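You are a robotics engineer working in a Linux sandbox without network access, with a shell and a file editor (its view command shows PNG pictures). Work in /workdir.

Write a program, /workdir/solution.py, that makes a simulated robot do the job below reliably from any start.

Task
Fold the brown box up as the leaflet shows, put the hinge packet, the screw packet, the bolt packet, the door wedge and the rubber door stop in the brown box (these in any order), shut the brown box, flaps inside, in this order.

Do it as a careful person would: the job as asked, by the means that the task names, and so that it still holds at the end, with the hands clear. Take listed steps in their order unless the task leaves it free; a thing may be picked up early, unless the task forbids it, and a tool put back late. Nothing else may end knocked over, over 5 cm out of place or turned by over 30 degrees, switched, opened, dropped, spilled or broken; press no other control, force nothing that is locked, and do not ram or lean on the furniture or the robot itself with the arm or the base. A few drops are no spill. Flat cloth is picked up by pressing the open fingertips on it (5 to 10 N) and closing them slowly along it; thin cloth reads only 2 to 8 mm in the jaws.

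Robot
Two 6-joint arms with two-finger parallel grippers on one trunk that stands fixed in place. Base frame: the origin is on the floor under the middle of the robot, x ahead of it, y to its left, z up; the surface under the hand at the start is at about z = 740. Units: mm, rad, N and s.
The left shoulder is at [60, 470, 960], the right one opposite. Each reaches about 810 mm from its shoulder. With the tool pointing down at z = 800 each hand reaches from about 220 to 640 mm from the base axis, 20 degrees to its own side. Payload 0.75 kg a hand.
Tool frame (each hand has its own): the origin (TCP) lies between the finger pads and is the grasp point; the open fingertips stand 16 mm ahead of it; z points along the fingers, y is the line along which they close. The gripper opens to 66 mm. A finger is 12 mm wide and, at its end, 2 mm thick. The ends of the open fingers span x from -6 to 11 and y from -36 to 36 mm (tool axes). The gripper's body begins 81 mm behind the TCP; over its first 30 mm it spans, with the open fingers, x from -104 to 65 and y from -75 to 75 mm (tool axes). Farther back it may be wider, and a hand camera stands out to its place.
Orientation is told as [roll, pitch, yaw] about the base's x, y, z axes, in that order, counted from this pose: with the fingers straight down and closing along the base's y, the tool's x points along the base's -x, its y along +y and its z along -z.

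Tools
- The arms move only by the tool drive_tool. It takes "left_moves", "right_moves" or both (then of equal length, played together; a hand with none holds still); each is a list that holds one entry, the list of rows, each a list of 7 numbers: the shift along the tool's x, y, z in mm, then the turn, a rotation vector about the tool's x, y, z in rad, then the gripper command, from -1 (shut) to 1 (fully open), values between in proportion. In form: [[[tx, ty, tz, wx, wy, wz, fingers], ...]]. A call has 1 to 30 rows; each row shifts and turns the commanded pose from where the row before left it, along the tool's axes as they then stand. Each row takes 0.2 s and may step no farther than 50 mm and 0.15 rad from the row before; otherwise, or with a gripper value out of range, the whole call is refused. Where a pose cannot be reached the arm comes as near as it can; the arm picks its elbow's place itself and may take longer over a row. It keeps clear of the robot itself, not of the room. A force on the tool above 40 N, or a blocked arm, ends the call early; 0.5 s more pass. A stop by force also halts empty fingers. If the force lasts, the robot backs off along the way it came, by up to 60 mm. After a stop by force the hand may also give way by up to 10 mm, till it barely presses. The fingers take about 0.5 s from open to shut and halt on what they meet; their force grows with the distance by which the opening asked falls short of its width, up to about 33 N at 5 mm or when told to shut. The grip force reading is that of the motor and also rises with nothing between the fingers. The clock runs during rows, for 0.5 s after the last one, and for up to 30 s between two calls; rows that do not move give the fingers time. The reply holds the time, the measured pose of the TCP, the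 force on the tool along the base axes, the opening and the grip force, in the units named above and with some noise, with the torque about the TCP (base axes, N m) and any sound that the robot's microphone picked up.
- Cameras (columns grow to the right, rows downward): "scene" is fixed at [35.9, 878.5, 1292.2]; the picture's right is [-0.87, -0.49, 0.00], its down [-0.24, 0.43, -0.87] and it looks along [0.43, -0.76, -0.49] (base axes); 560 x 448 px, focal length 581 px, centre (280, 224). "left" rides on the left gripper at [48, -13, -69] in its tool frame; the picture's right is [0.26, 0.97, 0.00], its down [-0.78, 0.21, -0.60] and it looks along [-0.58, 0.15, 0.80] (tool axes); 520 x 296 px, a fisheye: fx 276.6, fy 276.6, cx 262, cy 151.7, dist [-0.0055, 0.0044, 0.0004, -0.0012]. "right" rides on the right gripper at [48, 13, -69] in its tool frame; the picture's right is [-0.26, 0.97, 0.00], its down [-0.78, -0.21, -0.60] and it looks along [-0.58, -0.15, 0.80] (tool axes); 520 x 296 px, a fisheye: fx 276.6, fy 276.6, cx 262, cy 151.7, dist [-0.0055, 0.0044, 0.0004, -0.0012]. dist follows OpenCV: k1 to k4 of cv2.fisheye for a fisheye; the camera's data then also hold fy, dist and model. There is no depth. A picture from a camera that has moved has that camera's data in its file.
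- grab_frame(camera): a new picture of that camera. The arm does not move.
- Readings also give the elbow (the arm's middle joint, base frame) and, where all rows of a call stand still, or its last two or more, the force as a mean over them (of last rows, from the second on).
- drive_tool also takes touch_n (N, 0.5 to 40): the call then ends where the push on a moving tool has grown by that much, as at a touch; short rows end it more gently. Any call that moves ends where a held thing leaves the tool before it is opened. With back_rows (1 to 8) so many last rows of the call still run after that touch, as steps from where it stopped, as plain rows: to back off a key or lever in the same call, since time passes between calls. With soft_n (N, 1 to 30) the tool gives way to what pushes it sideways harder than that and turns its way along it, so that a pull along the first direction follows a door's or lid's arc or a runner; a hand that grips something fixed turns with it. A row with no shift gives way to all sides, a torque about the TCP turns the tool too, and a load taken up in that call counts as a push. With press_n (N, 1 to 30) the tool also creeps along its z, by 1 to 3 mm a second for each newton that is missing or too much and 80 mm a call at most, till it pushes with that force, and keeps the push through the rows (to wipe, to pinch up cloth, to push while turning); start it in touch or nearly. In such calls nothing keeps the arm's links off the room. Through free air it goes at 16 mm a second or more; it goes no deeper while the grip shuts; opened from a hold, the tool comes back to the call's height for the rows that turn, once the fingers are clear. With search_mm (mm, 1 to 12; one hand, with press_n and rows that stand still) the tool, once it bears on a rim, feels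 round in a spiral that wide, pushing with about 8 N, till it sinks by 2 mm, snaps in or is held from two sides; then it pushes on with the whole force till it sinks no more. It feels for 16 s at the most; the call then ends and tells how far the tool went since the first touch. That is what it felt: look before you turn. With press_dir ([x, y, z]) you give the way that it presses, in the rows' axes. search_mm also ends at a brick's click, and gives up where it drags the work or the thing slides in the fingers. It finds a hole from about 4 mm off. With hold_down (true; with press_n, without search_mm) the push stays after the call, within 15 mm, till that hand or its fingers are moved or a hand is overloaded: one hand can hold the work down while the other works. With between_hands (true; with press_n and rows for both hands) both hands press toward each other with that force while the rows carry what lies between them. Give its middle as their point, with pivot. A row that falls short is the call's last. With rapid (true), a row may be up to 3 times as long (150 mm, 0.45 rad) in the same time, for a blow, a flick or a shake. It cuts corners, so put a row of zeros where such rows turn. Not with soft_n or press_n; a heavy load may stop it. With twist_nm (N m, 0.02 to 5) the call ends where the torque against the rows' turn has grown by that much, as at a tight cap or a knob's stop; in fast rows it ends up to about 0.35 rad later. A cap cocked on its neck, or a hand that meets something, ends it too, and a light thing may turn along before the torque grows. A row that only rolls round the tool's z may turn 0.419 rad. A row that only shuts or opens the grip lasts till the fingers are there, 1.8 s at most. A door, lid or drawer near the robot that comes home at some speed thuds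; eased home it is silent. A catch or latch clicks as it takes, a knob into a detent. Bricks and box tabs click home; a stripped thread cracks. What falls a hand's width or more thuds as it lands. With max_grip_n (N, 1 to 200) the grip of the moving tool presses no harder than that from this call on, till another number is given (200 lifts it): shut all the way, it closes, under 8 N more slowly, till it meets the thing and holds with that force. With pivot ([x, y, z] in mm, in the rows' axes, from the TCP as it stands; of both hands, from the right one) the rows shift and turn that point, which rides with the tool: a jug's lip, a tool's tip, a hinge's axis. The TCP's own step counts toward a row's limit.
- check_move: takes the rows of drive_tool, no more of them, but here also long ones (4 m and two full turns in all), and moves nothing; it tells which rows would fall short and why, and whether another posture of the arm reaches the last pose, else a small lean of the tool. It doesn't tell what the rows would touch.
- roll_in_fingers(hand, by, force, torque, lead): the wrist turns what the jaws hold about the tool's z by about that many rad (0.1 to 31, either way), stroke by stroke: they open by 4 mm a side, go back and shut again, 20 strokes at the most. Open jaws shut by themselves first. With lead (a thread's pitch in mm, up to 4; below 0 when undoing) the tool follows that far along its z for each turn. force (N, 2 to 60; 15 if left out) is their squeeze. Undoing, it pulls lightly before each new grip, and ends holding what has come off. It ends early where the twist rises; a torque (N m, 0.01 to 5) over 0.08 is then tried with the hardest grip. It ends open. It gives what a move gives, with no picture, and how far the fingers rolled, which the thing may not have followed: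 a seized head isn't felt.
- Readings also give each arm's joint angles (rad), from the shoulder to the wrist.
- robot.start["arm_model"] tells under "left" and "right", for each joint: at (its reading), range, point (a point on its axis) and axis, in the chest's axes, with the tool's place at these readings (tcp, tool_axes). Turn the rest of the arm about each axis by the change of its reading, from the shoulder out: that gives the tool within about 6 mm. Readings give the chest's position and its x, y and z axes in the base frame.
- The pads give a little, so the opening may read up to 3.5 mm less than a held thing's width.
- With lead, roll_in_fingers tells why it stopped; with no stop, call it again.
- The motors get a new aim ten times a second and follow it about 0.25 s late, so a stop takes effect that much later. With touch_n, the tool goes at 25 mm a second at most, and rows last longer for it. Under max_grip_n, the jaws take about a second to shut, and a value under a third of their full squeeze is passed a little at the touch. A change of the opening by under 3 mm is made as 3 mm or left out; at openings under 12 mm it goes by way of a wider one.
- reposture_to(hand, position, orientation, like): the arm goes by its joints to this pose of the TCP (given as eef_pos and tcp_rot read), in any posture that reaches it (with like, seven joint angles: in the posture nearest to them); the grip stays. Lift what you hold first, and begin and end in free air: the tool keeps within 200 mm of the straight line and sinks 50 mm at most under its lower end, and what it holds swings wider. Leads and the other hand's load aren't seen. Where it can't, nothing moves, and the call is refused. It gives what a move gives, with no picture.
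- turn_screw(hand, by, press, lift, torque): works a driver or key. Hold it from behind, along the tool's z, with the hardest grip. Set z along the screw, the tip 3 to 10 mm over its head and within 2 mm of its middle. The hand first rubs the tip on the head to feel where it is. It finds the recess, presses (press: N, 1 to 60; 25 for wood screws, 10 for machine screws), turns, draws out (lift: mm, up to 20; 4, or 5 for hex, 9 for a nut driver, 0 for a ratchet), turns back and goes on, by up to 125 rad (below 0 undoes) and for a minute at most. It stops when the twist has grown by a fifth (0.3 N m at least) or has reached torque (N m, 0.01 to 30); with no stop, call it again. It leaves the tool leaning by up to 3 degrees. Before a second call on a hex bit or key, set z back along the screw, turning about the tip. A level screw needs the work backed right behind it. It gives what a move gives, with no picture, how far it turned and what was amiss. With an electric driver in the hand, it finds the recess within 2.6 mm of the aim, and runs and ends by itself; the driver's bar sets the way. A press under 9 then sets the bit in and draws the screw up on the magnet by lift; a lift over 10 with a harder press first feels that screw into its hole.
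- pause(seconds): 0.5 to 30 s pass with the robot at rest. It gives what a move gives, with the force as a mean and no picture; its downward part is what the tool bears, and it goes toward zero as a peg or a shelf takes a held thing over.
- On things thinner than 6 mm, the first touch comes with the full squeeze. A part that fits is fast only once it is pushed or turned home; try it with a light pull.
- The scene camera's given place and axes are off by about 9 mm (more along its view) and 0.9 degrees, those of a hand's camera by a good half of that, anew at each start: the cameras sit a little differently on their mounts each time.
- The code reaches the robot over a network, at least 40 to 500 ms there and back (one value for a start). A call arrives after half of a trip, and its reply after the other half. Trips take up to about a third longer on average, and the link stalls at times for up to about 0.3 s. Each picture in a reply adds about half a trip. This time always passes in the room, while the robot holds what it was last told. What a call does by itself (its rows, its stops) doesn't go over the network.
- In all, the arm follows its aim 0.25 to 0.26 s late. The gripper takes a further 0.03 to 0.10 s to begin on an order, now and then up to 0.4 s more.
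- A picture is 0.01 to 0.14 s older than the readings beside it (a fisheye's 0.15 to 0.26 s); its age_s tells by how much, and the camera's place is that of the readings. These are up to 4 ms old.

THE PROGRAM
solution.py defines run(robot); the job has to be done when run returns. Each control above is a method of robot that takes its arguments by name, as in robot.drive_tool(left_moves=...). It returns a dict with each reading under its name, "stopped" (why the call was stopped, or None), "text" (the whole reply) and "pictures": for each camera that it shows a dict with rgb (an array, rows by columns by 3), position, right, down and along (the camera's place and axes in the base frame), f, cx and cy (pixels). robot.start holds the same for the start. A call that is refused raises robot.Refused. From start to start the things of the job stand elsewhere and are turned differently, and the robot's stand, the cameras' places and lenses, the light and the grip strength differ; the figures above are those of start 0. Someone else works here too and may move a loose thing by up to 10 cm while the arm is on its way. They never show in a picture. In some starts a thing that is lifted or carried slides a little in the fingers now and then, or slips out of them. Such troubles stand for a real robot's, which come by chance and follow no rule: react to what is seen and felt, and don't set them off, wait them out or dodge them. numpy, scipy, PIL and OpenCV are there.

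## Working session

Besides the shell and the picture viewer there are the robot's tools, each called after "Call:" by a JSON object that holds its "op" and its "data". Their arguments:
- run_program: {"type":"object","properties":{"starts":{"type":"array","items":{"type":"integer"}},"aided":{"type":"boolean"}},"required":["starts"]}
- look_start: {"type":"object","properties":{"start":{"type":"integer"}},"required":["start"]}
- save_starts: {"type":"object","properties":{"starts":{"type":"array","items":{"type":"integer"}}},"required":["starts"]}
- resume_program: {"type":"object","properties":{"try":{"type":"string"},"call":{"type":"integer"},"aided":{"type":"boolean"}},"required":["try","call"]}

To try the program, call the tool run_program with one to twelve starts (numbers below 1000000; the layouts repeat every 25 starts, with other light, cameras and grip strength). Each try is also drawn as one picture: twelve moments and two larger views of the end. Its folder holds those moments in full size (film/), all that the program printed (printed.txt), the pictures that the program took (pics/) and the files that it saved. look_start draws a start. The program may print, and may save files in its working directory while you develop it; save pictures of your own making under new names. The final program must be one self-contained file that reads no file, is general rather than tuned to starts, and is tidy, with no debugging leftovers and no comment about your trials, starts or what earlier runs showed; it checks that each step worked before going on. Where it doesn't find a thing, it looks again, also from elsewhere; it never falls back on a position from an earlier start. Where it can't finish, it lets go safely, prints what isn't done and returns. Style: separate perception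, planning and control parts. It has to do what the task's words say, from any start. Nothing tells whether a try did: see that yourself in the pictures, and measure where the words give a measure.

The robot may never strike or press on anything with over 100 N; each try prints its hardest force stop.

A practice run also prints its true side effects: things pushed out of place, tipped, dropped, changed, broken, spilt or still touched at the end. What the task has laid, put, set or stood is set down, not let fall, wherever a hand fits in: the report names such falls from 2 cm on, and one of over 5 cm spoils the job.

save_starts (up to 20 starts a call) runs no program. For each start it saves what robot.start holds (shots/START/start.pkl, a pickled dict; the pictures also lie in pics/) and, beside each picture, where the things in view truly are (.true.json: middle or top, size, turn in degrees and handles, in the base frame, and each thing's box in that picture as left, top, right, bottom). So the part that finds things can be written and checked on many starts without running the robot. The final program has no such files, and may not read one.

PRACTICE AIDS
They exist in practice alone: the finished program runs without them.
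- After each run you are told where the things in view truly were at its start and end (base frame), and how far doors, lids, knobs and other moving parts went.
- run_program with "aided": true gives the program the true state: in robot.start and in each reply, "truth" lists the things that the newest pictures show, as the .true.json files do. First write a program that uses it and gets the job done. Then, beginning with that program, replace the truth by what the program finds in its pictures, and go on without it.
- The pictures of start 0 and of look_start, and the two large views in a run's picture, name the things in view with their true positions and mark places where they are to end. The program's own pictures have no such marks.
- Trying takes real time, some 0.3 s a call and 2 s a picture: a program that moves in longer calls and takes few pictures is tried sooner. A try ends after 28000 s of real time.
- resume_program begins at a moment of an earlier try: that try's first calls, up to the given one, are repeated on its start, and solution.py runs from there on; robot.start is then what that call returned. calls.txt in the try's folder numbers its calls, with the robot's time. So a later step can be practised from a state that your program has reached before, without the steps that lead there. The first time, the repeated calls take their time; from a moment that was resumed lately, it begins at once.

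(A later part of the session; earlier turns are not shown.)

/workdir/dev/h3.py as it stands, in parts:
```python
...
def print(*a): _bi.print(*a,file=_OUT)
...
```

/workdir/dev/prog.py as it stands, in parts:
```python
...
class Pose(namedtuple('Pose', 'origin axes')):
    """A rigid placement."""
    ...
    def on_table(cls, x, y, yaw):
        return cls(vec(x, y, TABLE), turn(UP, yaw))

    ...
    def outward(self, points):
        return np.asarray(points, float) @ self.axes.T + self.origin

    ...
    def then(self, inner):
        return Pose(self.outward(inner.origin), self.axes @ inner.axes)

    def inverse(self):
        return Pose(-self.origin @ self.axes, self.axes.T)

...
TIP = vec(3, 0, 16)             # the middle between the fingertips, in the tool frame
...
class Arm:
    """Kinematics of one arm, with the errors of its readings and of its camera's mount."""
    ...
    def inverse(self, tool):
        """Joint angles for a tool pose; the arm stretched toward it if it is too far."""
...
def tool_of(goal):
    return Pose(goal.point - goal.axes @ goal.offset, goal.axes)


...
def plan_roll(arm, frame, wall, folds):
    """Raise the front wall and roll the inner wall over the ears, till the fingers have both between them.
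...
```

```bash
cd /workdir; cat src/d_vision.py; cat dev/h3.py; cat dev/x2.py; cat dev/lg.py; cat dev/ed.py
```

```text
# ======================================================================================
# Perception
# ======================================================================================

def stated_camera(picture):
    u, _, v = np.linalg.svd(np.column_stack([picture[axis] for axis in ('right', 'down', 'along')]))
    return Pose(vec(*picture['position']), u @ v)


def sample(image, pixels):
    return map_coordinates(image, [pixels[..., 1], pixels[..., 0]], order=1, mode='nearest')


def ramp(value, low, high):
    return np.clip((value - low) / (high - low), 0, 1)


class View:
    """One picture of a hand camera and where it was taken from."""

    def __init__(self, picture, arm, opening=OPEN):
        self.arm, self.lens, self.opening = arm, picture, opening
        self.joints = arm.inverse(stated_camera(picture).then(arm.mount.inverse()))
        self.camera = arm.true_camera(self.joints)
        self.clear = self._beside_fingers(picture['rgb'].shape[:2], opening)
        rgb = picture['rgb'].astype(np.float32)
        red, blue = rgb[..., 0], rgb[..., 2]
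        red += ramp(red, 244, 252) * np.maximum(0, np.minimum(1.4 * blue - red, 1.2 * (red - blue)))     # overexposed card
        self.rgb = cv2.GaussianBlur(rgb, (0, 0), 0.7)
        self.grey = self.rgb.mean(2)
        warmth = self.rgb[..., 0] - self.rgb[..., 2]
        level = np.median(self.grey[warmth >= np.percentile(warmth, 92)])
        self.brightness = self.grey / level
        self.warmth = warmth / level
        self.chroma = warmth / (self.grey + 0.35 * level)
        self.light = np.log(self.brightness + 0.05)

    def tool_pixels(self, points):
        return self.project(self.arm.mount.nudged(self.arm.errors[10:]).inward(points))

    def _beside_fingers(self, shape, opening):
        """1 where the picture is not hidden by the hand's own fingers, else 0."""
        back = np.linspace(0, 78, 7)[:, None]
        outline = np.vstack([(vec(8.2, 0, 16) + back * vec(0.255, 0.3, -1))[::-1],
                             vec(-2, 0, 16) + back * vec(-0.18, 0, -1), vec(0, 30, -75)]) + Y * opening / 2
        hidden = np.zeros(shape, np.uint8)
        for sign in (1, -1):
            cv2.fillPoly(hidden, [np.int32(self.tool_pixels(outline * [1, sign, 1]))], 1)
        return np.pad(1.0 - cv2.dilate(hidden, np.ones((13, 13)))[4:-4, 4:-4], 4)

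    def project(self, points):
        """Pixels of points given in the camera's frame."""
        radius = np.hypot(points[..., 0], points[..., 1]) + 1e-9
        angle = np.arctan2(radius, points[..., 2])
        bent = angle * np.polyval([*self.lens['dist'][::-1], 1], angle ** 2)
        return points[..., :2] * (self.lens['f'] * bent / radius)[..., None] + (self.lens['cx'], self.lens['cy'])

    def pixels(self, points):
        return self.project(self.camera.inward(points))

    def on_plane(self, pixels, height):
        """Where the rays of these pixels meet a level plane."""
        flat = (np.asarray(pixels, float) - (self.lens['cx'], self.lens['cy'])) / self.lens['f']
        bent = np.linalg.norm(flat, axis=-1, keepdims=True) + 1e-9
        angle = bent / np.polyval([*self.lens['dist'][::-1], 1], bent ** 2)
        rays = np.concatenate([flat / bent * np.sin(angle), np.cos(angle)], -1) @ self.camera.axes.T
        return self.camera.origin + rays * (height - self.camera.origin[2]) / np.minimum(rays[..., 2:], -1e-3)


class Edges:
    """The edges of the box that a view should show: outlines, edges between two faces, and creases."""

    OUTLINE, BETWEEN, CREASE = range(3)

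    def __init__(self, view, box, panels=NAMES, in_picture=True):
        self.view, shape = view, Shape(box.angles)
        eye = box.pose.inward(view.camera.origin)
        chosen = np.flatnonzero(np.isin(EDGE_PANEL, [NAMES.index(name) for name in panels]))
        if in_picture:
            chosen = chosen[sample(view.clear, view.pixels(box.pose.outward(shape.edge_points(chosen)))) > 0.5]
        points, own = shape.edge_points(chosen), EDGE_PANEL[chosen]
        depth = np.linalg.norm(points - eye, axis=1)
        across = np.cross(shape.edge_tangents(chosen), points - eye)
        across *= (depth / view.lens['f'] / (np.linalg.norm(across, axis=1) + 1e-9))[:, None]
        far_a, near_a, near_b, far_b = (shape.trace(eye, points + across * px) for px in (-3, -0.4, 0.4, 3))
        seen = (np.minimum(near_a[1], near_b[1]) > depth - 3) & ((near_a[0] == own) | (near_b[0] == own))
        card = np.array([hit[0] >= 0 for hit in (far_a, near_a, near_b, far_b)])
        outline = (card[0] == card[1]) & (card[2] == card[3]) & (card[1] != card[2])

        def unlike(a, b):
            with np.errstate(invalid='ignore'):
                return (np.sum(a[2] * b[2], 1) < 0.9) | ((a[0] != b[0]) & (np.abs(a[1] - b[1]) > 8))

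        between = card.all(0) & unlike(near_a, near_b) & unlike(far_a, far_b)
        crease = card.all(0) & EDGE_CREASE[chosen] & ~unlike(far_a, far_b) & (far_a[2][:, 2] > 0.95) \
            & (EDGE_POINT[chosen, 2] > 0)
        keep = seen & (outline | between | crease)
        self.chosen = chosen[keep]
        self.kind = np.select([outline, between], [self.OUTLINE, self.BETWEEN], self.CREASE)[keep]
        self.points = points[keep]
        self.across = (across * np.where(card[1], 1, -1)[:, None])[keep]        # one pixel long, off the card
        self.scale = view.lens['f'] / depth[keep]                               # pixels per mm

    def in_picture(self, box):
        """Pixels of the edge points and the unit normals there."""
        points = Shape(box.angles).edge_points(self.chosen)
        at, beside, ahead = (self.view.pixels(box.pose.outward(points + shift)) for shift in
                             (0, self.across, Shape(box.angles).edge_tangents(self.chosen)))
        normals = (ahead - at)[:, ::-1] * (1, -1)
        normals *= (np.sign(np.sum(normals * (beside - at), 1)) / (np.linalg.norm(normals, axis=1) + 1e-9))[:, None]
        return at, normals

    def strength(self, at, normals, offsets):
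        """How much each place along each normal looks like its kind of edge; 1 is a clear edge."""
        view, result = self.view, np.zeros((len(at), len(offsets)))
        for kind in np.unique(self.kind):
            mine = self.kind == kind

            def read(image, shift):
                return sample(image, at[mine, None] + normals[mine, None] * (offsets + shift)[..., None])

            if kind == self.OUTLINE:
                by_colour = (read(view.warmth, -1) - read(view.warmth, 1)) / 0.12 \
                    * ramp(read(view.chroma, -2) - read(view.chroma, 2), 0.04, 0.12)
                by_glare = (read(view.light, -1) - read(view.light, 1)) / 0.3 \
                    * ramp(read(view.rgb[..., 1], -2), 205, 225) * ramp(read(view.chroma, -2), 0.08, 0.12)
                value = np.maximum(by_colour, by_glare) * ramp(read(view.brightness, 3), 0.2, 0.3)
            elif kind == self.BETWEEN:
                value = np.abs(read(view.light, -1) - read(view.light, 1)) / 0.12 \
                    * ramp(np.minimum(read(view.chroma, -2.5), read(view.chroma, 2.5)), 0.12, 0.2)
            else:
                mm = self.scale[mine, None]
                value = (np.minimum(read(view.light, -4 * mm), read(view.light, 4 * mm))
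                         - (read(view.light, -mm) + read(view.light, mm)) / 2) / 0.04
            result[mine] = value * (read(view.clear, 0) > 0.5)
        return result

    def match(self, box, window):
        """The best edge near each point: its pixel, the normal and a weight."""
        at, normals = self.in_picture(box)
        offsets = np.linspace(-window, window, 2 * int(min(window * 4, 24)) + 1)
        strength = self.strength(at, normals, offsets)
        best = (np.maximum(strength, 0) * (1 - 0.3 * (offsets / window) ** 2)).argmax(1)
        weight = ramp(strength[np.arange(len(at)), best], 0.3, 0.9) * (np.abs(offsets[best]) < window)
        weight *= vec(1, 0.5, 0.4 * (window < 5))[self.kind]
        return at + normals * offsets[best, None], normals, weight

    def unhidden(self, box):
        """Which points have nothing dark, such as the other hand, before or behind them."""
        at, normals = self.in_picture(box)
        return np.minimum(*(sample(self.view.brightness, at + normals * px) for px in (-3, 3))) > 0.27

    def support(self, box, window=1.5):
        """For each point, how clearly the picture has an edge there (0 to 1)."""
        at, normals = self.in_picture(box)
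        return ramp(self.strength(at, normals, np.linspace(-window, window, 5)).max(1), 0.3, 0.9)


Fit = namedtuple('Fit', 'box covariance support count')


def refine(view, box, hinges=(), spread=(20, 20, 2, 0.005, 0.005, 0.1), windows=(8, 5, 3, 2), panels=NAMES):
    """Fit the box's pose and some hinge angles to the edges near the given guess.

    `spread` is how far the pose may be off (shifts and turns in the box's own axes), `hinges` how far their angles.
    """
    hinges = dict(hinges)
    spread = np.r_[spread, list(hinges.values())]
    x = np.zeros(len(spread))

    def moved(x):
        return Box(box.pose.nudged(x[:6]), {**box.angles, **{h: box.angles.get(h, 0) + d for h, d in zip(hinges, x[6:])}})

    information = np.diag(spread ** -2.0)
    for window in windows:
        edges = Edges(view, moved(x), panels)
        if len(edges.chosen) < 12:
            return Fit(box, np.diag(spread ** 2), 0.0, 0)
        found, normals, weight = edges.match(moved(x), window)

        def misses(x):
            trial = moved(x)
            return np.sum((view.pixels(trial.pose.outward(Shape(trial.angles).edge_points(edges.chosen))) - found) * normals, 1)

        miss = misses(x)
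        steps = np.r_[[0.05] * 3, [2e-4] * 3, [0.05] * len(hinges)]
        slope = np.column_stack([(misses(x + step) - miss) / step.sum() for step in np.diag(steps)])
        change = np.zeros(len(x))
        for tolerance in np.geomspace(window, max(0.5, window / 6), 6):
            trust = weight / (1 + ((miss + slope @ change) / tolerance) ** 2) / max(1.0, window / 3) ** 2
            information = slope.T @ (slope * trust[:, None]) + np.diag(spread ** -2.0)
            change = -np.linalg.solve(information, slope.T @ (trust * miss) + x / spread ** 2)
        x += change
    support = edges.support(moved(x))[(edges.kind == Edges.OUTLINE) & edges.unhidden(moved(x))]
    return Fit(moved(x), np.linalg.inv(information), support.sum() / max(1, len(support)), support.sum())


def search(view, box, shift, yaws, step, panels=NAMES, best=1):
    """Guesses from sliding and turning the box over the table till its outline lies on the card's."""
    edges = Edges(view, box, panels, in_picture=shift < 30)
    outline = np.flatnonzero(edges.kind == Edges.OUTLINE)
    outline = outline[::max(1, len(outline) // 110)]
    margin = (edges.across * edges.scale[:, None])[outline] * step * 0.7
    probes = np.stack([edges.points[outline] - margin, edges.points[outline] + margin])
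    grid = np.arange(-(shift // step), shift // step + 1) * step
    shifts = np.array([(x, y, 0) for x in grid for y in grid])
    guesses = []
    for yaw in yaws:
        axes = turn(UP, yaw) @ box.pose.axes
        pixels = view.pixels((probes @ axes.T + box.pose.origin)[None] + shifts[:, None, None])
        column, row = np.moveaxis(np.clip(pixels.round().astype(int), 0, np.array(view.grey.shape[::-1]) - 1), -1, 0)
        chroma, clear = view.chroma[row, column], view.clear[row, column].min(1)
        scores = np.sum((ramp(chroma[:, 0] - chroma[:, 1], 0.03, 0.12) - 0.35) * clear, 1)
        guesses.append((scores.max(), Box(Pose(box.pose.origin + shifts[scores.argmax()], axes), box.angles)))
    return [guess for _, guess in sorted(guesses, key=lambda pair: -pair[0])[:best]]


def find_flat_blank(view):
    """The flat blank anywhere before the robot, seen from an arm that is not calibrated yet."""
    middle = vec(0, 70, 0)
    fits = []
    for heading in range(0, 360, 20):
        axes = turn(UP, heading)
        start = Box(Pose(vec(410, 0, TABLE) - axes @ middle, axes), {})
        for guess in search(view, start, 220, (-7, 0, 7), 14):
            fits.append(refine(view, guess, spread=(30, 30, 15, 0.06, 0.06, 0.2), windows=(24, 16, 10)))
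    fits = sorted(fits, key=lambda fit: -fit.count)[:4]
    fits = [refine(view, fit.box, spread=(30, 30, 15, 0.06, 0.06, 0.2), windows=(10, 6, 4, 2)) for fit in fits]
    return max(fits, key=lambda fit: fit.count * fit.support)


def likeliest(view, box, options):
    """The box with those hinge angles, out of some options, for which the picture shows most of the panels' edges."""
    def score(angles):
        trial = Box(box.pose, {**box.angles, **angles})
        edges = Edges(view, trial, family(angles))
        if not len(edges.chosen):
            return 0
        worth = vec(1, 0.6, 0)[edges.kind] * edges.unhidden(trial)
        surprise = max(min(40, abs(angle - box.angles.get(hinge, 0))) for hinge, angle in angles.items())
        return np.sum((edges.support(trial) - 0.45) * worth) - (surprise / 25) ** 2

    return Box(box.pose, {**box.angles, **max(options, key=score)})


def between(hinge, low, high):
    return [{hinge: angle} for angle in np.arange(low, high + 1, 2.5)]


def locate_box(view, box, doubts, shift):
    """The box near where it is expected. Each of the `doubts` is a list of options for some hinge angles."""
    unsure = {hinge for options in doubts for hinge in options[0]}
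    box = Box(Pose.on_table(*box.pose.origin[:2], box.pose.yaw), box.angles)
    steady = [name for name in NAMES if name not in family(unsure)]
    step = 2 + shift / 12
    yaws = np.arange(-(shift // step // 2), shift // step // 2 + 1) * step * 0.6
    fits = [refine(view, guess, windows=(2 * step + 2, 6, 4, 2), panels=steady)
            for guess in search(view, box, shift, yaws, step, steady, best=2)]
    box = max(fits, key=lambda fit: fit.count * fit.support).box
    for options in doubts:
        box = likeliest(view, box, options)
    hinges = {name: 5.0 if name in unsure else 1.5 for name in NAMES if name in unsure or box.angles.get(name)}
    return refine(view, box, hinges, windows=(4, 3, 2))


LOOSE = (30, 30, 15, 0.06, 0.06, 0.2)


def track_flat_blank(view, pose, shift):
    """The flat blank near where it is expected, with all six degrees of freedom left to the picture."""
    guesses = search(view, Box(pose, {}), shift, np.linspace(-shift / 6, shift / 6, 5), shift / 7, best=2)
    fits = [refine(view, guess, spread=LOOSE, windows=(shift / 3 + 4, 10, 6, 4, 2, 2)) for guess in guesses]
    return max(fits, key=lambda fit: fit.count * fit.support)


class Calibration:
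    """Finds the arms' misreadings from many views of the blank while it lies still."""

    SPREAD = np.r_[[0.035] * 6, 0.003, 0.005, 0.015, 0.015, [4.0] * 3, [0.008] * 3]
    PLAY = np.diag(np.r_[[0.7] * 3, [0.002] * 3] ** 2)

    def __init__(self, arms):
        self.arms, self.sightings, self.fingertips, self.blank = arms, [], [], None
< truncated lines 285-290 >
... or Pose.on_table(*fit.box.pose.origin[:2], fit.box.pose.yaw)
        self.solve()

    def add_fingertips(self, arm):
        """The fingertips' corners, as they stand out dark against what the views have had behind them."""
        views = [view for view, _, _ in self.sightings if view.arm is arm]
        background = np.percentile([view.brightness for view in views], 80, axis=0)
        for y, way in ((-34.0, (1, -1)), (32.6, (-0.3, -1))):
            corner = vec(8.2, y * arm.side, 16)
            left, top = views[0].tool_pixels(corner).astype(int) - 24
            window = background[top:top + 49, left:left + 49]
            dark = np.argwhere(window < np.percentile(window, [2, 75]).mean())[:, ::-1]
            found = dark[np.argmax(dark @ (way[0] * arm.side, way[1]))]
            if found.min() > 0 and found.max() < 48:
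                self.fingertips.append((views[0], corner, found + (left, top)))
        self.solve()

    def misses(self):
        rows = []
        for view, seen, whitening in self.sightings:
            off = view.arm.true_camera(view.joints).then(seen).inverse().then(self.blank)
            rows.append(whitening @ np.r_[off.origin, cv2.Rodrigues(off.axes)[0].ravel()])
        return np.array(rows)

    def solve(self):
        def residuals(x):
            self.blank = Pose.on_table(*x[:3])
            for arm, errors in zip(self.arms, x[3:].reshape(-1, 16)):
                arm.errors = errors * self.SPREAD
            tips = [(view.tool_pixels(corner) - pixel) / 1.2 for view, corner, pixel in self.fingertips]
            return np.concatenate([self.misses().ravel(), x[3:], *tips])

        start = np.concatenate([self.blank.origin[:2], [self.blank.yaw], *(arm.errors / self.SPREAD for arm in self.arms)])
        residuals(least_squares(residuals, start, loss='soft_l1', f_scale=2, max_nfev=8).x)


def likeness(view, name):
    """A picture that is high where the colour is that of a fitting, and the levels at which to cut it."""
    red, green, blue = np.moveaxis(np.log(view.rgb + 12), -1, 0)
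    yellow = np.minimum(red, green) - blue - 2 * np.maximum(red - green, 0)
    return {'hinge packet': (blue - red, (0.05, 0.2, 0.35)),
            'bolt packet': (green - np.maximum(red, blue), (0.06, 0.11, 0.17)),
            'screw packet': (yellow, (0.2, 0.35, 0.5)),
            'door wedge': ((red - blue) * (yellow < 0.3), np.arange(0.34, 0.95, 0.06)),
            'rubber door stop': (-view.light * (view.chroma < 0.2), np.arange(0.5, 1.5, 0.15))}[name]


def fit_outline(view, outline, corners, floor):
    """The pose on a level floor in which a convex thing has this outline, and the misfit in pixels."""
    ways = np.array([(cos(a), sin(a)) for a in range(0, 360, 10)])
    wanted = (outline @ ways.T).max(0)
    origin = view.on_plane((outline.min(0) + outline.max(0)) / 2, floor + corners[:, 2].max() / 2)
    origin[2], yaw = floor, 0.0
    for span, step in ((180, 10), (180, 6), (5, 0.5)):
        yaws = yaw + np.arange(-span, span, step)
        turned = np.array([corners @ turn(UP, each).T for each in yaws])
        reach, along_x, along_y = ((view.pixels(turned + origin + shift) @ ways.T).max(1) for shift in (0, X, Y))
        slope = np.stack([along_x - reach, along_y - reach, np.ones_like(reach)], -1)
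        steps = np.linalg.solve(slope.mT @ slope + np.diag([1e-6, 1e-6, 12]), slope.mT @ (wanted - reach)[..., None])
        misfit = np.sqrt(np.mean((wanted - reach - (slope @ steps)[..., 0]) ** 2, 1))
        best = misfit.argmin()
        origin, yaw = origin + np.r_[np.clip(steps[best, :2, 0], -40, 40), 0], yaws[best]
    return Pose(origin, turn(UP, yaw)), misfit[best]


def find_fitting(view, name, floor=TABLE):
    """The named fitting if the view shows all of it, else None."""
    image, levels = likeness(view, name)
    full_area = np.prod(np.ptp(STANCES[name][0].corners, axis=0)[:2])
    found = []
    for level in levels:
        mask = cv2.morphologyEx((image > level).astype(np.uint8), cv2.MORPH_CLOSE, np.ones((3, 3)))
        for contour in cv2.findContours(mask, cv2.RETR_LIST, cv2.CHAIN_APPROX_NONE)[0]:
            if len(contour) < 40 or cv2.contourArea(contour, True) > 0:
                continue
            hull = cv2.convexHull(contour)
            outline, area = hull[:, 0].astype(float), cv2.contourArea(hull)
            spot = view.on_plane(outline.mean(0), floor + 10)
            scale = view.lens['f'] / np.linalg.norm(spot - view.camera.origin)
            if scale < 0.5 or not 0.3 < area / scale ** 2 / full_area < 2.2 or sample(view.clear, outline).min() < 0.5 \
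                    or cv2.contourArea(contour) < 0.8 * area * (name not in PACKETS) or not on_the_table(spot):
                continue
            if name == 'door wedge' and is_printed(view, outline):
                continue
            for rarity, stance in enumerate(STANCES[name]):
                pose, misfit = fit_outline(view, outline, stance.corners, floor)
                found.append((misfit / (0.7 + 0.6 * scale) * (1.6 if rarity else 1), Fitting(name, stance, pose)))
    misfit, fitting = min(found, key=lambda pair: pair[0], default=(np.inf, None))
    DEBUG.append(misfit)
    return fitting if misfit < 1.2 else None


def is_printed(view, outline):
    """Whether a brown shape has white paper around it, like the drawings on the leaflet."""
    middle = outline.mean(0)
    around = sample(view.rgb[..., 2], middle + 2 * (outline - middle))
    return np.percentile(around, 65) > 0.95 * np.percentile(sample(view.rgb[..., 0], middle + 0.5 * (outline - middle)), 80)


def on_the_table(point):
    return 150 < point[0] < 800 and abs(point[1]) < 750
DEBUG=[]


# ---------------- dev harness
import pickle as _pk, base64 as _b64, time as _time, traceback as _tb, zlib as _zl
np.set_printoptions(precision=1,suppress=True,linewidth=200)
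_S=dict(n=0,log=[],states={},T={},last=None,rows=0)
_OUT=open('out.txt','w',buffering=1); import builtins as _bi
def print(*a): _bi.print(*a,file=_OUT)
def _short(n): return ''.join(w[0] for w in n.split()).replace('lf','fl') if ' ' in n else n
def _truebox(things):
    A=[];B=[];ang={};yaw=None
    for t in things:
        n=t['name'].replace('brown box ','')
        if t['name']=='brown box': A.append((0,0));B.append(t['centre'][:2]); yaw=t['yaw']; tilt=t['tilt']
        if n in PANELS and 'now' in t: ang[n]=t['now']
    return (Pose.on_table(*B[0],yaw) if B else None),ang
class _Robot:
    def __init__(s,r): s.r=r; s.start=r.start; s.Refused=r.Refused
    def drive_tool(s,**k):
        r=s.r.drive_tool(**k); _S['n']+=1; _S['rows']+=len((k.get('left_moves') or k['right_moves'])[0]); _S['t']=r['t']
        if r['stopped'] or r.get('heard'): print('   !',_S['n'],str(r['stopped'])[:110],r.get('heard'))
        if r.get('truth'): _S['truth']=r['truth']
        _S['log'].append(('d',_S['n'],{**{a:b for a,b in r.items() if a not in('pictures','text','truth')},'opt':{a:b for a,b in k.items() if 'moves' not in a},'st':{h.name:(tuple(h.goal),h.heading.copy(),h.bias.copy(),h.push_gain,h.arm.errors.copy()) for h in _S['job'].rig.hands if h.name+'_moves' in k}}))
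        if _S.get('k') in SPY:
            T=s.r.grab_frame(camera='scene').get('truth') or []; _S['n']+=1; b=[t for t in T if t['name']=='brown box']
            _S['log'].append(('s',_S['n'],' '.join(['%.0f,%.0f,%.0f y%.0f t%.0f'%(*t['centre'],t['yaw'],t['tilt']) for t in b]+['%s%.1f'%(_short(t['name'][10:]),t['now']) for t in T if 'now' in t and t['name'][10:] in SPY[_S['k']]])))
        return r
    def grab_frame(s,**k):
        r=s.r.grab_frame(**k); _S['n']+=1; _S['truth']=r.get('truth') or []; return r
    def __getattr__(s,a):
        _S['n']+=1; return getattr(s.r,a)
_loc=locate_box
def locate_box(view,box,doubts,shift):
    t=_time.process_time(); f=_loc(view,box,doubts,shift); D=doubts; doubts={h for o in doubts for h in o[0]}; tb,ang=_truebox(_S['truth']); e=''
    if tb: d=tb.origin[:2]-f.box.pose.origin[:2]; e='d%s %.0f'%(d.round(),wrap(tb.yaw-f.box.pose.yaw))
    A=' '.join('%s%s %.0f/%s'%('*'*(n in doubts),_short(n),f.box.angles.get(n,0),'%.0f'%ang[n] if n in ang else '?') for n in NAMES if n in doubts or (n in ang and abs(ang[n]-f.box.angles.get(n,0))>3.5))
    print(_S['n'],view.arm.name[0],'%.0f,%.0f,%.0f'%(*f.box.pose.origin[:2],f.box.pose.yaw),e,'s%.2f/%d'%(f.support,f.count),A)
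    _S['log'].append(('l',_S['n'],dict(pic=view.lens,arm=view.arm.name,errors=view.arm.errors.copy(),mount=tuple(view.arm.mount),box=(tuple(box.pose),box.angles),doubts=D,w=view.opening,shift=shift,truth=_S['truth'],fit=(tuple(f.box.pose),f.box.angles))))
    if CHEAT and tb:
        bad={n:ang[n] for n in ang if abs(ang[n]-f.box.angles.get(n,0))>7}
        if bad: f=f._replace(box=Box(f.box.pose,{**f.box.angles,**bad}))
        if np.linalg.norm(d)>14: f=f._replace(box=Box(tb,f.box.angles))
        f=f._replace(support=1,count=99)
    return f
_ff=find_fitting
def find_fitting(view,name,floor=TABLE):
    f=_ff(view,name,floor); T={t['name']:t for t in _S['truth']}.get(name)
    if f: print(_S['n'],name[:6],'%.0f,%.0f,%.0f'%(*f.pose.origin[:2],f.pose.yaw),*((T['centre'][:2]-f.pose.origin[:2],round((T['yaw']-f.pose.yaw+90)%180-90)) if T else ()),'' if f.stance is STANCES[name][0] else 'SIDE',round(DEBUG[-1],2))
    _S['log'].append(('f',_S['n'],dict(pic=view.lens,arm=view.arm.name,errors=view.arm.errors.copy(),mount=tuple(view.arm.mount),name=name,floor=floor,truth=_S['truth'])))
    return f
def _plain(x):
    if isinstance(x,Fitting): return ('F',x.name,[s is x.stance for s in STANCES[x.name]].index(True),tuple(x.pose))
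    return x
def _dump(job):
    return _pk.dumps(dict(box=job.box and (tuple(job.box.pose),job.box.angles),near=job.near,holder=job.holder and job.holder.name,fit={k:_plain(v) for k,v in job.fittings.items()},packed={k:_plain(v) for k,v in job.packed.items()},clicks=job.rig.clicks,
      reply={k:v for k,v in job.rig.reply.items() if k not in('pictures','truth')},
      hands={h.name:(h.arm.errors,tuple(h.arm.mount),tuple(h.command),tuple(h.goal),(h.heading,h.bias,h.push_gain)) for h in job.rig.hands}))
def _load(robot,b):
    d=_pk.loads(b); robot.start={**robot.start,**d['reply']}
    class R: start={**robot.start,'pictures':{h:dict(position=[0,0,0],right=X,down=Y,along=UP) for h in('left','right')}}
    job=Job(R); job.rig.robot=robot
    job.box=Box(Pose(*d['box'][0]),d['box'][1]); job.near=d['near']; job.holder=d['holder'] and getattr(job.rig,d['holder']); job.packed={k:Fitting(k,STANCES[k][v[2]],Pose(*v[3])) for k,v in dict(d['packed']).items()}; job.rig.clicks=d['clicks']
    job.fittings={k:Fitting(k,STANCES[k][v[2]],Pose(*v[3])) for k,v in d['fit'].items()}
    for h in job.rig.hands:
        e,m,c,g,l=d['hands'][h.name]; h.arm.errors=e; h.arm.mount=Pose(*m); h.command=Pose(*c); h.goal=Goal(*g); h.heading,h.bias,h.push_gain=l
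    return job
_look=Job.look
def _look2(job,*a,**k):
    v=_look(job,*a,**k); _S['states'][1000+_S['n']]=(_S['n'],_dump(job),_S['k']); return v
Job.look=_look2
def run(robot):
    robot=_Robot(robot); t0=_time.time(); print('start',_time.strftime('%H:%M:%S'))
    if STATE: job=_load(robot,_b64.b64decode(STATE[2])); k0=STATE[0]; _S['n']=STATE[1]
    else: job=Job(robot); k0=0
    _S['job']=job; vary(job,robot)
    try:
        for k,(name,step) in list(enumerate(job.steps()))[k0:UPTO]:
            _S['k']=k; _S['states'][k]=(_S['n'],_dump(job),k); print('==',k,name,'call',_S['n'],'t',_S.get('t'),'real',round(_time.time()-t0),'cpu',round(_time.process_time()))
            if k not in SKIP: step()
        _S['states'][k+1]=(_S['n'],_dump(job),k+1)
        job.recover()
        print('== end call',_S['n'],'t',_S.get('t'),'real',round(_time.time()-t0),'cpu',round(_time.process_time()),'rows',_S['rows'])
    except Exception as e:
        print('FAILED',_S['n'],repr(e)); print(''.join(_tb.format_tb(e.__traceback__)[-3:]) if not isinstance(e,Trouble) else '')
        for c in ('scene','left','right'): robot.grab_frame(camera=c)
    _pk.dump((_S['log'],_S['states']),open('log.pkl','wb'))
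    _OUT.close()
def vary(job,robot): pass
SPY={}; LID=('back wall','lid','lid flap','left lid wing','right lid wing'); WALLS=('front wall','wall top','inner wall')
def exp(job):
    hand=job.front
    hand.play(plan_roll(hand.arm,job.box.pose,0,21)); job.release(); job.use(hand)
    w=25
    for k in range(3):
        hand.play(rock_wall(hand.script(job.box.pose),w)); w=hand.reading('width')
        if w<11: break
    s=hand.script(job.box.pose); s.to(axes=turn(X,-5)@s.last.axes,rows=3).call().to(rows=3).call(max_grip_n=14).to(opening=OPEN,force=0*UP,rows=6).call(max_grip_n=14).by(UP*70)
    hand.play(s)
    hand.play(plan_seat_tabs(hand.arm,job.box.pose))
_steps=Job.steps
Job.steps=lambda job:_steps(job)[:5]+[('exp',lambda:exp(job))]
# lg.py run a b [hands]: fingertips in the box frame for calls a..b
from dbg import *
np.set_printoptions(precision=1,suppress=True,linewidth=200)
r=sorted(glob.glob('/workdir/runs/'+sys.argv[1]+'*'))[-1]; L,S=pickle.load(open(r+'/log.pkl','rb'))
a,b=int(sys.argv[2]),int(sys.argv[3]); hs=sys.argv[4] if len(sys.argv)>4 else 'lr'
st=pickle.loads(S[max(S)][1]); arms={}
for h in ('left','right'): arms[h]=Arm(h); arms[h].errors=st['hands'][h][0]
box=None
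for k in sorted(S):
    if S[k][0]<=a and pickle.loads(S[k][1])['box']: box=Pose(*pickle.loads(S[k][1])['box'][0])
for k,n,d in L:
    if k=='l': box=Pose(*d['fit'][0])
    if a<=n<=b and k=='l': print(n,'look',box.origin,round(box.yaw),{x:round(v) for x,v in d['fit'][1].items() if any(x in o[0] for o in d['doubts'])})
    if a<=n<=b+1 and k=='s': print('      ->',d)
    if a<=n<=b and k=='d':
        out=[]
        for h in arms:
            if h[0] not in hs or ('m' in hs and h not in d['st']): continue
            A=arms[h]; R=Rotation.from_euler('xyz',d[h+'_tcp_rot']).as_matrix()*[-1,1,-1]; T=A.true_tool(A.inverse(Pose(np.array(d[h+'_eef_pos']),R))); w=d[h+'_width']
            B=Pose.on_table(*box.origin[:2],box.yaw) if box and not hs.endswith('w') else BASE
            tips=[B.inward(T.outward(TIP+Y*s*w/2)).round() for s in (1,-1)]
            out.append('%s %s %s z%s F%s w%.1f g%.0f'%(h[0],*tips,np.degrees(np.arcsin((B.axes.T@T.axes[:,2])[:2])).round(),(np.array(d[h+'_contact_force'])@B.axes).round(),w,d[h+'_finger_force']))
        print(n,*[re.sub(r' +',' ',re.sub(r'\.(?=[] ])|(?<=\[) +','',o)) for o in out],*[d[x] for x in d if x in('heard',)],(d['stopped'] or '')[:60])
def sub(path,a,b,n=1):
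    path='/workdir/src/'+{'a':'a_head','c':'c_model','d':'d_vision','e':'e_plan','f':'f_control','h':'h_job','H':'../dev/h3'}[path]+'.py'
    s=open(path).read(); assert s.count(a)>=1,(path,a); open(path,'w').write(s.replace(a,b,n))
def cut(path,a,b,new):
    p='/workdir/src/'+{'a':'a_head','c':'c_model','d':'d_vision','e':'e_plan','f':'f_control','h':'h_job','H':'../dev/h3'}[path]+'.py'
    s=open(p).read(); i=s.index(a); j=s.index(b,i) if b else len(s); open(p,'w').write(s[:i]+new+s[j:])
```

```bash
cd /workdir; ls -d runs/* | tail -12; cd dev; python3 lg.py 062 275 330 lm; echo; grep -A14 "== 5" ../runs/057_start4/out.txt; cat b9.py
```

```text
runs/057_start2
runs/057_start4
runs/057_start7
runs/057_start9
runs/058_start12
runs/058_start13
runs/058_start17
runs/058_start7
runs/059_start17
runs/060_start17
runs/061_start17
runs/062_start17
276 l [4 -195 15] [4 -195 15] z[1 39] F[3 -1 3] w0.0 g25 
      -> 401,64,741 y-180 t0 iw3.3 wt18.0 fw0.0 rfe85.8
278 l [1 -195 14] [1 -195 14] z[0 38] F[1 -1 -3] w0.0 g25 
      -> 401,64,741 y-180 t0 iw3.3 wt18.0 fw0.0 rfe85.8
280 l [-4 -123 70] [-4 -107 72] z[-1 8] F[6 -7 3] w16.5 g0 
      -> 401,64,741 y-180 t0 iw12.1 wt41.2 fw51.1 fle83.7 rfe85.8
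282 l [-6 -123 79] [-7 -58 79] z[-1 0] F[6 -8 2] w65.6 g0 
      -> 401,64,741 y-180 t0 iw8.4 wt33.1 fw90.6 fle92.3 rfe91.2
284 l [-4 -81 17] [-4 -49 17] z[-2 1] F[-2 3 6] w32.4 g1 
      -> 401,64,741 y-180 t0 iw48.2 fw88.4 wt97.3 fle89.5 rfe89.5
286 
      -> 401,68,741 y-179 t0 iw53.1 fw88.4 wt96.0 fle89.5 rfe89.5
288 
      -> 401,68,741 y-179 t0 iw53.1 fw88.4 wt96.0 fle89.5 rfe89.5
290 
      -> 401,68,741 y-179 t0 iw53.1 fw88.4 wt96.3 fle89.5 rfe89.5
292 l [-3 -87 7] [-4 -56 3] z[-1 -8] F[7 -7 10] w30.8 g6 
      -> 402,68,741 y-179 t0 iw57.9 fw89.6 wt96.5 fle89.6 rfe89.6
294 l [-2 -79 4] [-2 -70 4] z[-1 1] F[-5 6 -1] w8.1 g32 
      -> 400,62,743 y-180 t1 fw90.0 iw110.5 wt69.6 fle89.6 rfe89.6
296 l [-2 -80 4] [-2 -72 3] z[-1 -4] F[5 -5 7] w8.4 g33 
      -> 400,64,741 y-180 t0 fw90.4 iw106.8 wt73.5 fle89.8 rfe89.8
298 l [-2 -81 4] [-2 -72 3] z[-1 -4] F[4 -4 5] w8.9 g15 
      -> 400,64,741 y-180 t0 fw90.0 iw106.0 wt74.3 fle89.6 rfe89.6
300 l [-5 -111 7] [-5 -45 3] z[-1 -4] F[3 -4 2] w65.9 g0 
      -> 403,42,741 y180 t0 fw89.6 iw102.3 wt76.6 fle89.6 rfe89.6
302 l [-5 -108 77] [-5 -42 73] z[-1 -3] F[-1 0 -3] w65.9 g0 
      -> 403,42,741 y180 t0 wt76.7 fw89.6 iw102.3 fle89.6 rfe89.6
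304 l [-37 -77 68] [29 -77 67] z[-1 1] F[1 1 2] w65.9 g0 
      -> 403,42,741 y180 t0 wt76.7 fw89.6 iw102.3 rfe89.6 fle89.6
306 l [-36 -78 64] [30 -78 63] z[-1 0] F[5 -4 -0] w65.9 g0 
      -> 403,42,741 y180 t0 wt76.7 fw89.6 iw102.3 rfe89.6 fle89.6
308 l [-34 -78 92] [32 -78 91] z[-0 0] F[-0 1 -4] w65.9 g0 
      -> 403,42,741 y180 t0 wt76.7 iw102.3 fw89.6 rfe89.6 fle89.6
310 l [51 -370 228] [52 -304 228] z[0 0] F[-5 1 1] w65.9 g0 
      -> 403,42,741 y180 t0 wt76.7 rfe89.6 fw89.6 iw102.3 fle89.6

== 5 roll the front wall call 289 t 764.9 real 1367 cpu 88
300 l 397,64,180 d[-2.  2.] 0 s0.81/77 *fw -0/0 *wt 14/11 *iw 1/0
306 l 397,66,180 d[-1.  3.] 0 s0.74/146 
   ! 311 stopped in row 16 (left hand): the force on the tool passed its limit at 46 N (the readings are from after the None
rolling the front wall: stopped in row 16 (left hand): the force on the tool passed its limit at 46 N (the readings are from after the stop); the commanded pose is now the measured one
317 l 401,62,179 d[-1.  4.] 0 s0.99/200 *fw 49/47 *wt 36/44 *iw 14/4
324 l 403,65,179 d[-1.  3.] 0 s0.73/131 
   ! 329 stopped in row 15 (left hand): the force on the tool passed its limit at 45 N (the readings are from after the None
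rolling the front wall: stopped in row 15 (left hand): the force on the tool passed its limit at 45 N (the readings are from after the stop); the commanded pose is now the measured one
335 l 404,61,179 d[-0.  4.] 0 s0.98/197 *fw 50/49 *wt 40/54 *iw 24/4
341 l 407,65,179 d[-1.  3.] 0 s0.72/124 
   ! 345 stopped in row 14 (left hand): the force on the tool passed its limit at 48 N (the readings are from after the None
rolling the front wall: stopped in row 14 (left hand): the force on the tool passed its limit at 48 N (the readings are from after the stop); the commanded pose is now the measured one
351 l 406,63,179 d[-1.  4.] 0 s0.99/197 *fw 50/50 *wt 41/58 *iw 26/4
356 l 408,67,179 d[-1.  3.] 0 s0.73/122 
from dbg import *
import json
arms={h:Arm(h) for h in ('left','right')}
mt=pickle.load(open('/workdir/runs/051_start12/log.pkl','rb'))[3]
for h in arms: arms[h].mount=Pose(*mt[h])
def t(f,*a):
    try: r=f(*a)
    except OutOfReach: return 'NO'
    s=r[0] if isinstance(r,tuple) else r; p=joint_path(a[0],s); z=s.goals[0].axes[:,2]
    return '%.0f°q6[%.0f,%.0f]n%d'%(np.degrees(np.arccos(-z[2])),*np.degrees([p[:,5].min(),p[:,5].max()]),len(p))
if __name__=='__main__':
  for near in (1,-1):
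    F,B=(arms['left'],arms['right'])[::near]; S=lambda p,dx=0,dy=0:Pose.on_table(p[0]+dx,(p[1]+dy)*near,90+90*near)
    A={'right side':87,'left side':87}
    for dx,dy in ((0,0),(10,0),(-10,0)) if near>0 else ((0,0),):
        t0=time.time(); P1,P2,P3=S(AT_FRONT,dx,dy),S(AT_BACK,dx,dy),S(FOR_SHUTTING,dx,dy); print('near',near,dx)
        for s in (near,-near):
            print(' side',[t(plan_pinch,F,P1,flap_of(sided('side',s),-60),a,160) for a in (0,22,39)],t(plan_overbend,F,P1,flap_of(sided('side',s),-30),72),'ears',t(plan_ear,F,Box(P1,A),s,-1,168),t(plan_ear,B,Box(S(FOR_BACK_EARS,dx,dy),A),s,1,168))
            print(' wing',[t(plan_pinch,B,P2,flap_of(sided('lid wing',s),30),a,175) for a in (0,15,37,72)])
        print(' hold',t(plan_hold,B,P1,150,Y*.4),t(plan_hold,F,P2,-35,-Y*.4),t(plan_hold,B,P1,35,Y*.6),'top',t(plan_pinch,F,P1,flap_of('wall top',0),0,130),'roll',t(plan_roll,F,P1,0,24),t(plan_roll,F,P1,51,114),t(plan_seat_tabs,F,P1),'flap',t(plan_pinch,B,P2,flap_of('lid flap',0),36,128))
        A2={**A,'right lid wing':95,'left lid wing':95,'lid flap':68,'back wall':0}
        print(' drag',t(plan_drag,F,Box(P1,A),P2),t(plan_drag,B,Box(P1,A),P2),'lid',t(plan_steady,F,Box(P3,A2),near),t(plan_break_back_wall,B,Box(P3,A2),near),t(plan_raise_lid,B,Box(P3,{**A2,'back wall':28}),181),t(plan_tuck,F,Box(P3,{**A2,'back wall':89,'lid':67})),round(time.time()-t0,1))
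```

View /workdir/start0/pics/000_scene.png

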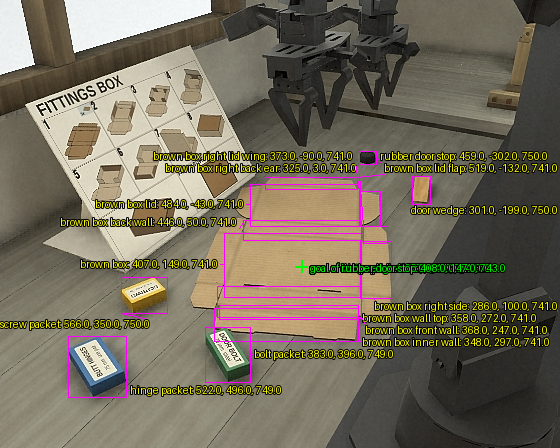

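```bash
cd /workdir/dev; python3 lg.py 057_start4 306 317 l; echo; python3 lg.py 057_start17 275 300 l | cut -c1-150; python3 - <<'P'
from dbg import *
np.set_printoptions(precision=1,suppress=True,linewidth=200)
A=Arm('left'); P=Pose.on_table(395,60,180)
s=plan_roll(A,P,0,21)
for g in s.steps:
    if isinstance(g,Goal):
        T=P.inverse().then(tool_of(g)); print([T.outward(TIP+Y*k*g.opening/2).round() for k in (1,-1)],round(float(g.opening)))
    else: print(g)
P
```

```text
306 look [397.3  65.7 739.8] 180 {}
307 l [3 -195 22] [3 -195 22] z[1 39] F[4 -1 3] w0.0 g26 
308 l [-0 -197 21] [-0 -197 21] z[0 38] F[6 -1 2] w0.0 g26 
309 l [-4 -131 67] [-4 -117 69] z[-0 9] F[7 -6 2] w14.0 g0 
310 l [-6 -130 82] [-7 -64 82] z[-1 -0] F[7 -8 1] w65.6 g0 
311 l [-7 -78 49] [-7 -45 50] z[-2 1] F[0 -0 6] w32.7 g4 stopped in row 16 (left hand): the force on the tool passed 
312 l [-11 -84 117] [-11 -40 118] z[-3 2] F[-0 0 -4] w44.3 g0 
313 l [-11 -84 118] [-12 -40 120] z[-3 2] F[1 -1 -3] w44.3 g0 
314 l [55 -368 228] [54 -302 228] z[-1 0] F[-4 2 1] w65.6 g0 
315 l [57 -368 228] [56 -302 228] z[-1 0] F[-3 1 -0] w65.6 g0 
316 l [-13 -127 195] [52 -126 193] z[-1 1] F[5 -5 0] w65.6 g0 
317 look [400.6  62.2 739.1] 179 {'front wall': 49, 'wall top': 36, 'inner wall': 14}

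275 look [395.4  64.8 737.4] -179 {}
276 l [6 -196 17] [6 -196 17] z[1 39] F[3 -1 3] w0.0 g25 
277 l [2 -195 18] [2 -195 18] z[0 38] F[0 -1 -2] w0.0 g26 
278 l [-3 -123 67] [-3 -110 69] z[-1 9] F[6 -8 0] w13.2 g0 
279 l [-5 -124 77] [-6 -58 78] z[-1 0] F[4 -7 1] w65.6 g0 
280 l [-2 -80 4] [-2 -50 4] z[-1 0] F[-0 2 4] w30.2 g2 
281 l [-1 -81 13] [-1 -60 13] z[-1 0] F[-3 6 -12] w21.1 g7 
282 l [-0 -81 13] [-0 -64 13] z[-1 1] F[-8 9 -10] w17.0 g15 
283 l [3 -83 5] [3 -69 5] z[-0 0] F[0 2 19] w13.5 g16 
284 l [-3 -109 93] [-3 -43 93] z[-1 1] F[-0 0 -3] w65.9 g0 
285 l [-3 -109 94] [-3 -43 94] z[-1 0] F[-1 0 -3] w65.9 g0 
286 l [-3 -108 94] [-3 -43 95] z[-1 1] F[-0 0 -3] w65.9 g0 
287 l [-4 -108 95] [-3 -43 96] z[-2 1] F[-0 1 -2] w65.9 g0 
288 l [-11 -125 192] [55 -125 190] z[-1 0] F[-5 6 1] w65.9 g0 
289 look [391.9  67.  737.4] -178 {'front wall': 51, 'wall top': 53, 'inner wall': 61}
290 l [37 -369 228] [39 -304 227] z[-1 -0] F[-5 2 1] w65.9 g0 
291 l [37 -370 227] [39 -304 227] z[-1 -0] F[-4 1 0] w65.9 g0 
292 l [37 -370 227] [39 -304 227] z[-1 -0] F[-4 1 -0] w65.9 g0 
293 l [37 -370 227] [39 -304 227] z[-1 -0] F[-5 1 -0] w65.9 g0 
294 l [-8 -183 171] [57 -183 170] z[-1 1] F[4 -3 0] w65.9 g0 
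295 look [394.5  70.  737.8] -178 {}
296 l [-4 -126 74] [-4 -60 75] z[-1 0] F[-1 1 2] w65.9 g0 
297 l [-1 -126 72] [-1 -60 73] z[-1 0] F[-1 1 2] w65.9 g0 
298 l [0 -81 32] [0 -15 33] z[-1 1] F[5 -11 3] w65.9 g0 
299 l [-1 -82 26] [-1 -34 26] z[0 -0] F[2 -2 4] w48.3 g3 
300 l [5 -83 6] [5 -41 5] z[1 -1] F[-1 0 -0] w42.4 g1 stopped in row 5 (left hand): the held thing left the tool; 
[array([   0., -197.,   92.]), array([   0., -197.,   92.])] 0
[array([   0., -197.,   62.]), array([   0., -197.,   62.])] 0
[array([   0., -197.,   31.]), array([   0., -197.,   31.])] 0
[array([   0., -197.,   27.]), array([   0., -197.,   27.])] 0
[array([   0., -197.,   23.]), array([   0., -197.,   23.])] 0
[array([   0., -197.,   19.]), array([   0., -197.,   19.])] 0
Call(correction='place', options={})
[array([   0., -197.,   14.]), array([   0., -197.,   14.])] 0
[array([   0., -197.,    8.]), array([   0., -197.,    8.])] 0
[array([   0., -197.,    2.]), array([   0., -197.,    2.])] 0
[array([   0., -191.,    2.]), array([   0., -191.,    2.])] 0
[array([   0., -185.,    2.]), array([   0., -185.,    2.])] 0
[array([   0., -179.,    2.]), array([   0., -179.,    2.])] 0
[array([   0., -174.,    2.]), array([   0., -174.,    2.])] 0
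[array([   0., -165.,    7.]), array([   0., -165.,    7.])] 0
[array([   0., -156.,   11.]), array([   0., -156.,   11.])] 0
[array([   0., -154.,   19.]), array([   0., -154.,   19.])] 0
[array([   0., -151.,   27.]), array([   0., -151.,   27.])] 0
[array([   0., -148.,   33.]), array([   0., -148.,   33.])] 0
[array([   0., -145.,   38.]), array([   0., -145.,   38.])] 0
[array([   0., -144.,   41.]), array([   0., -144.,   41.])] 0
[array([   0., -142.,   44.]), array([   0., -142.,   44.])] 0
[array([   0., -140.,   46.]), array([   0., -140.,   46.])] 0
[array([   0., -138.,   49.]), array([   0., -138.,   49.])] 0
[array([   0., -136.,   51.]), array([   0., -136.,   51.])] 0
[array([   0., -134.,   53.]), array([   0., -134.,   53.])] 0
[array([   0., -132.,   55.]), array([   0., -132.,   55.])] 0
[array([   0., -130.,   58.]), array([   0., -130.,   58.])] 0
[array([   0., -127.,   60.]), array([   0., -127.,   60.])] 0
[array([   0., -125.,   62.]), array([   0., -125.,   62.])] 0
[array([   0., -122.,   63.]), array([   0., -122.,   63.])] 0
[array([   0., -120.,   65.]), array([   0., -120.,   65.])] 0
[array([   0., -118.,   66.]), array([   0., -116.,   67.])] 2
[array([   0., -117.,   67.]), array([   0., -113.,   68.])] 4
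[array([   0., -119.,   68.]), array([   0., -110.,   69.])] 8
[array([   0., -120.,   69.]), array([   0., -107.,   71.])] 13
[array([   0., -121.,   69.]), array([   0., -104.,   72.])] 17
[array([   0., -122.,   71.]), array([   0., -100.,   73.])] 22
[array([   0., -123.,   72.]), array([  0., -97.,  74.])] 26
[array([   0., -124.,   74.]), array([  0., -93.,  75.])] 31
[array([   0., -126.,   77.]), array([  0., -86.,  77.])] 40
[array([   0., -126.,   78.]), array([  0., -78.,  78.])] 49
[array([   0., -127.,   78.]), array([  0., -70.,  78.])] 58
[array([   0., -127.,   78.]), array([  0., -61.,  78.])] 66
[array([   0., -120.,   77.]), array([  0., -54.,  77.])] 66
Call(correction=None, options={})
[array([   0., -107.,   76.]), array([  0., -53.,  76.])] 54
[array([  0., -95.,  76.]), array([  0., -53.,  76.])] 42
[array([  0., -95.,  72.]), array([  0., -50.,  72.])] 45
[array([  0., -95.,  68.]), array([  0., -47.,  68.])] 48
[array([  0., -95.,  63.]), array([  0., -46.,  63.])] 49
[array([  0., -95.,  59.]), array([  0., -44.,  59.])] 51
[array([  0., -95.,  54.]), array([  0., -44.,  54.])] 51
[array([  0., -95.,  49.]), array([  0., -44.,  49.])] 51
[array([  0., -95.,  45.]), array([  0., -44.,  45.])] 51
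[array([  0., -93.,  40.]), array([  0., -45.,  40.])] 48
[array([  0., -91.,  36.]), array([  0., -47.,  36.])] 43
[array([  0., -88.,  32.]), array([  0., -50.,  32.])] 38
[array([  0., -87.,  28.]), array([  0., -50.,  28.])] 37
[array([  0., -86.,  24.]), array([  0., -51.,  24.])] 35
[array([  0., -86.,  20.]), array([  0., -52.,  20.])] 34
[array([  0., -85.,  16.]), array([  0., -53.,  16.])] 32
Call(correction=None, options={})
```

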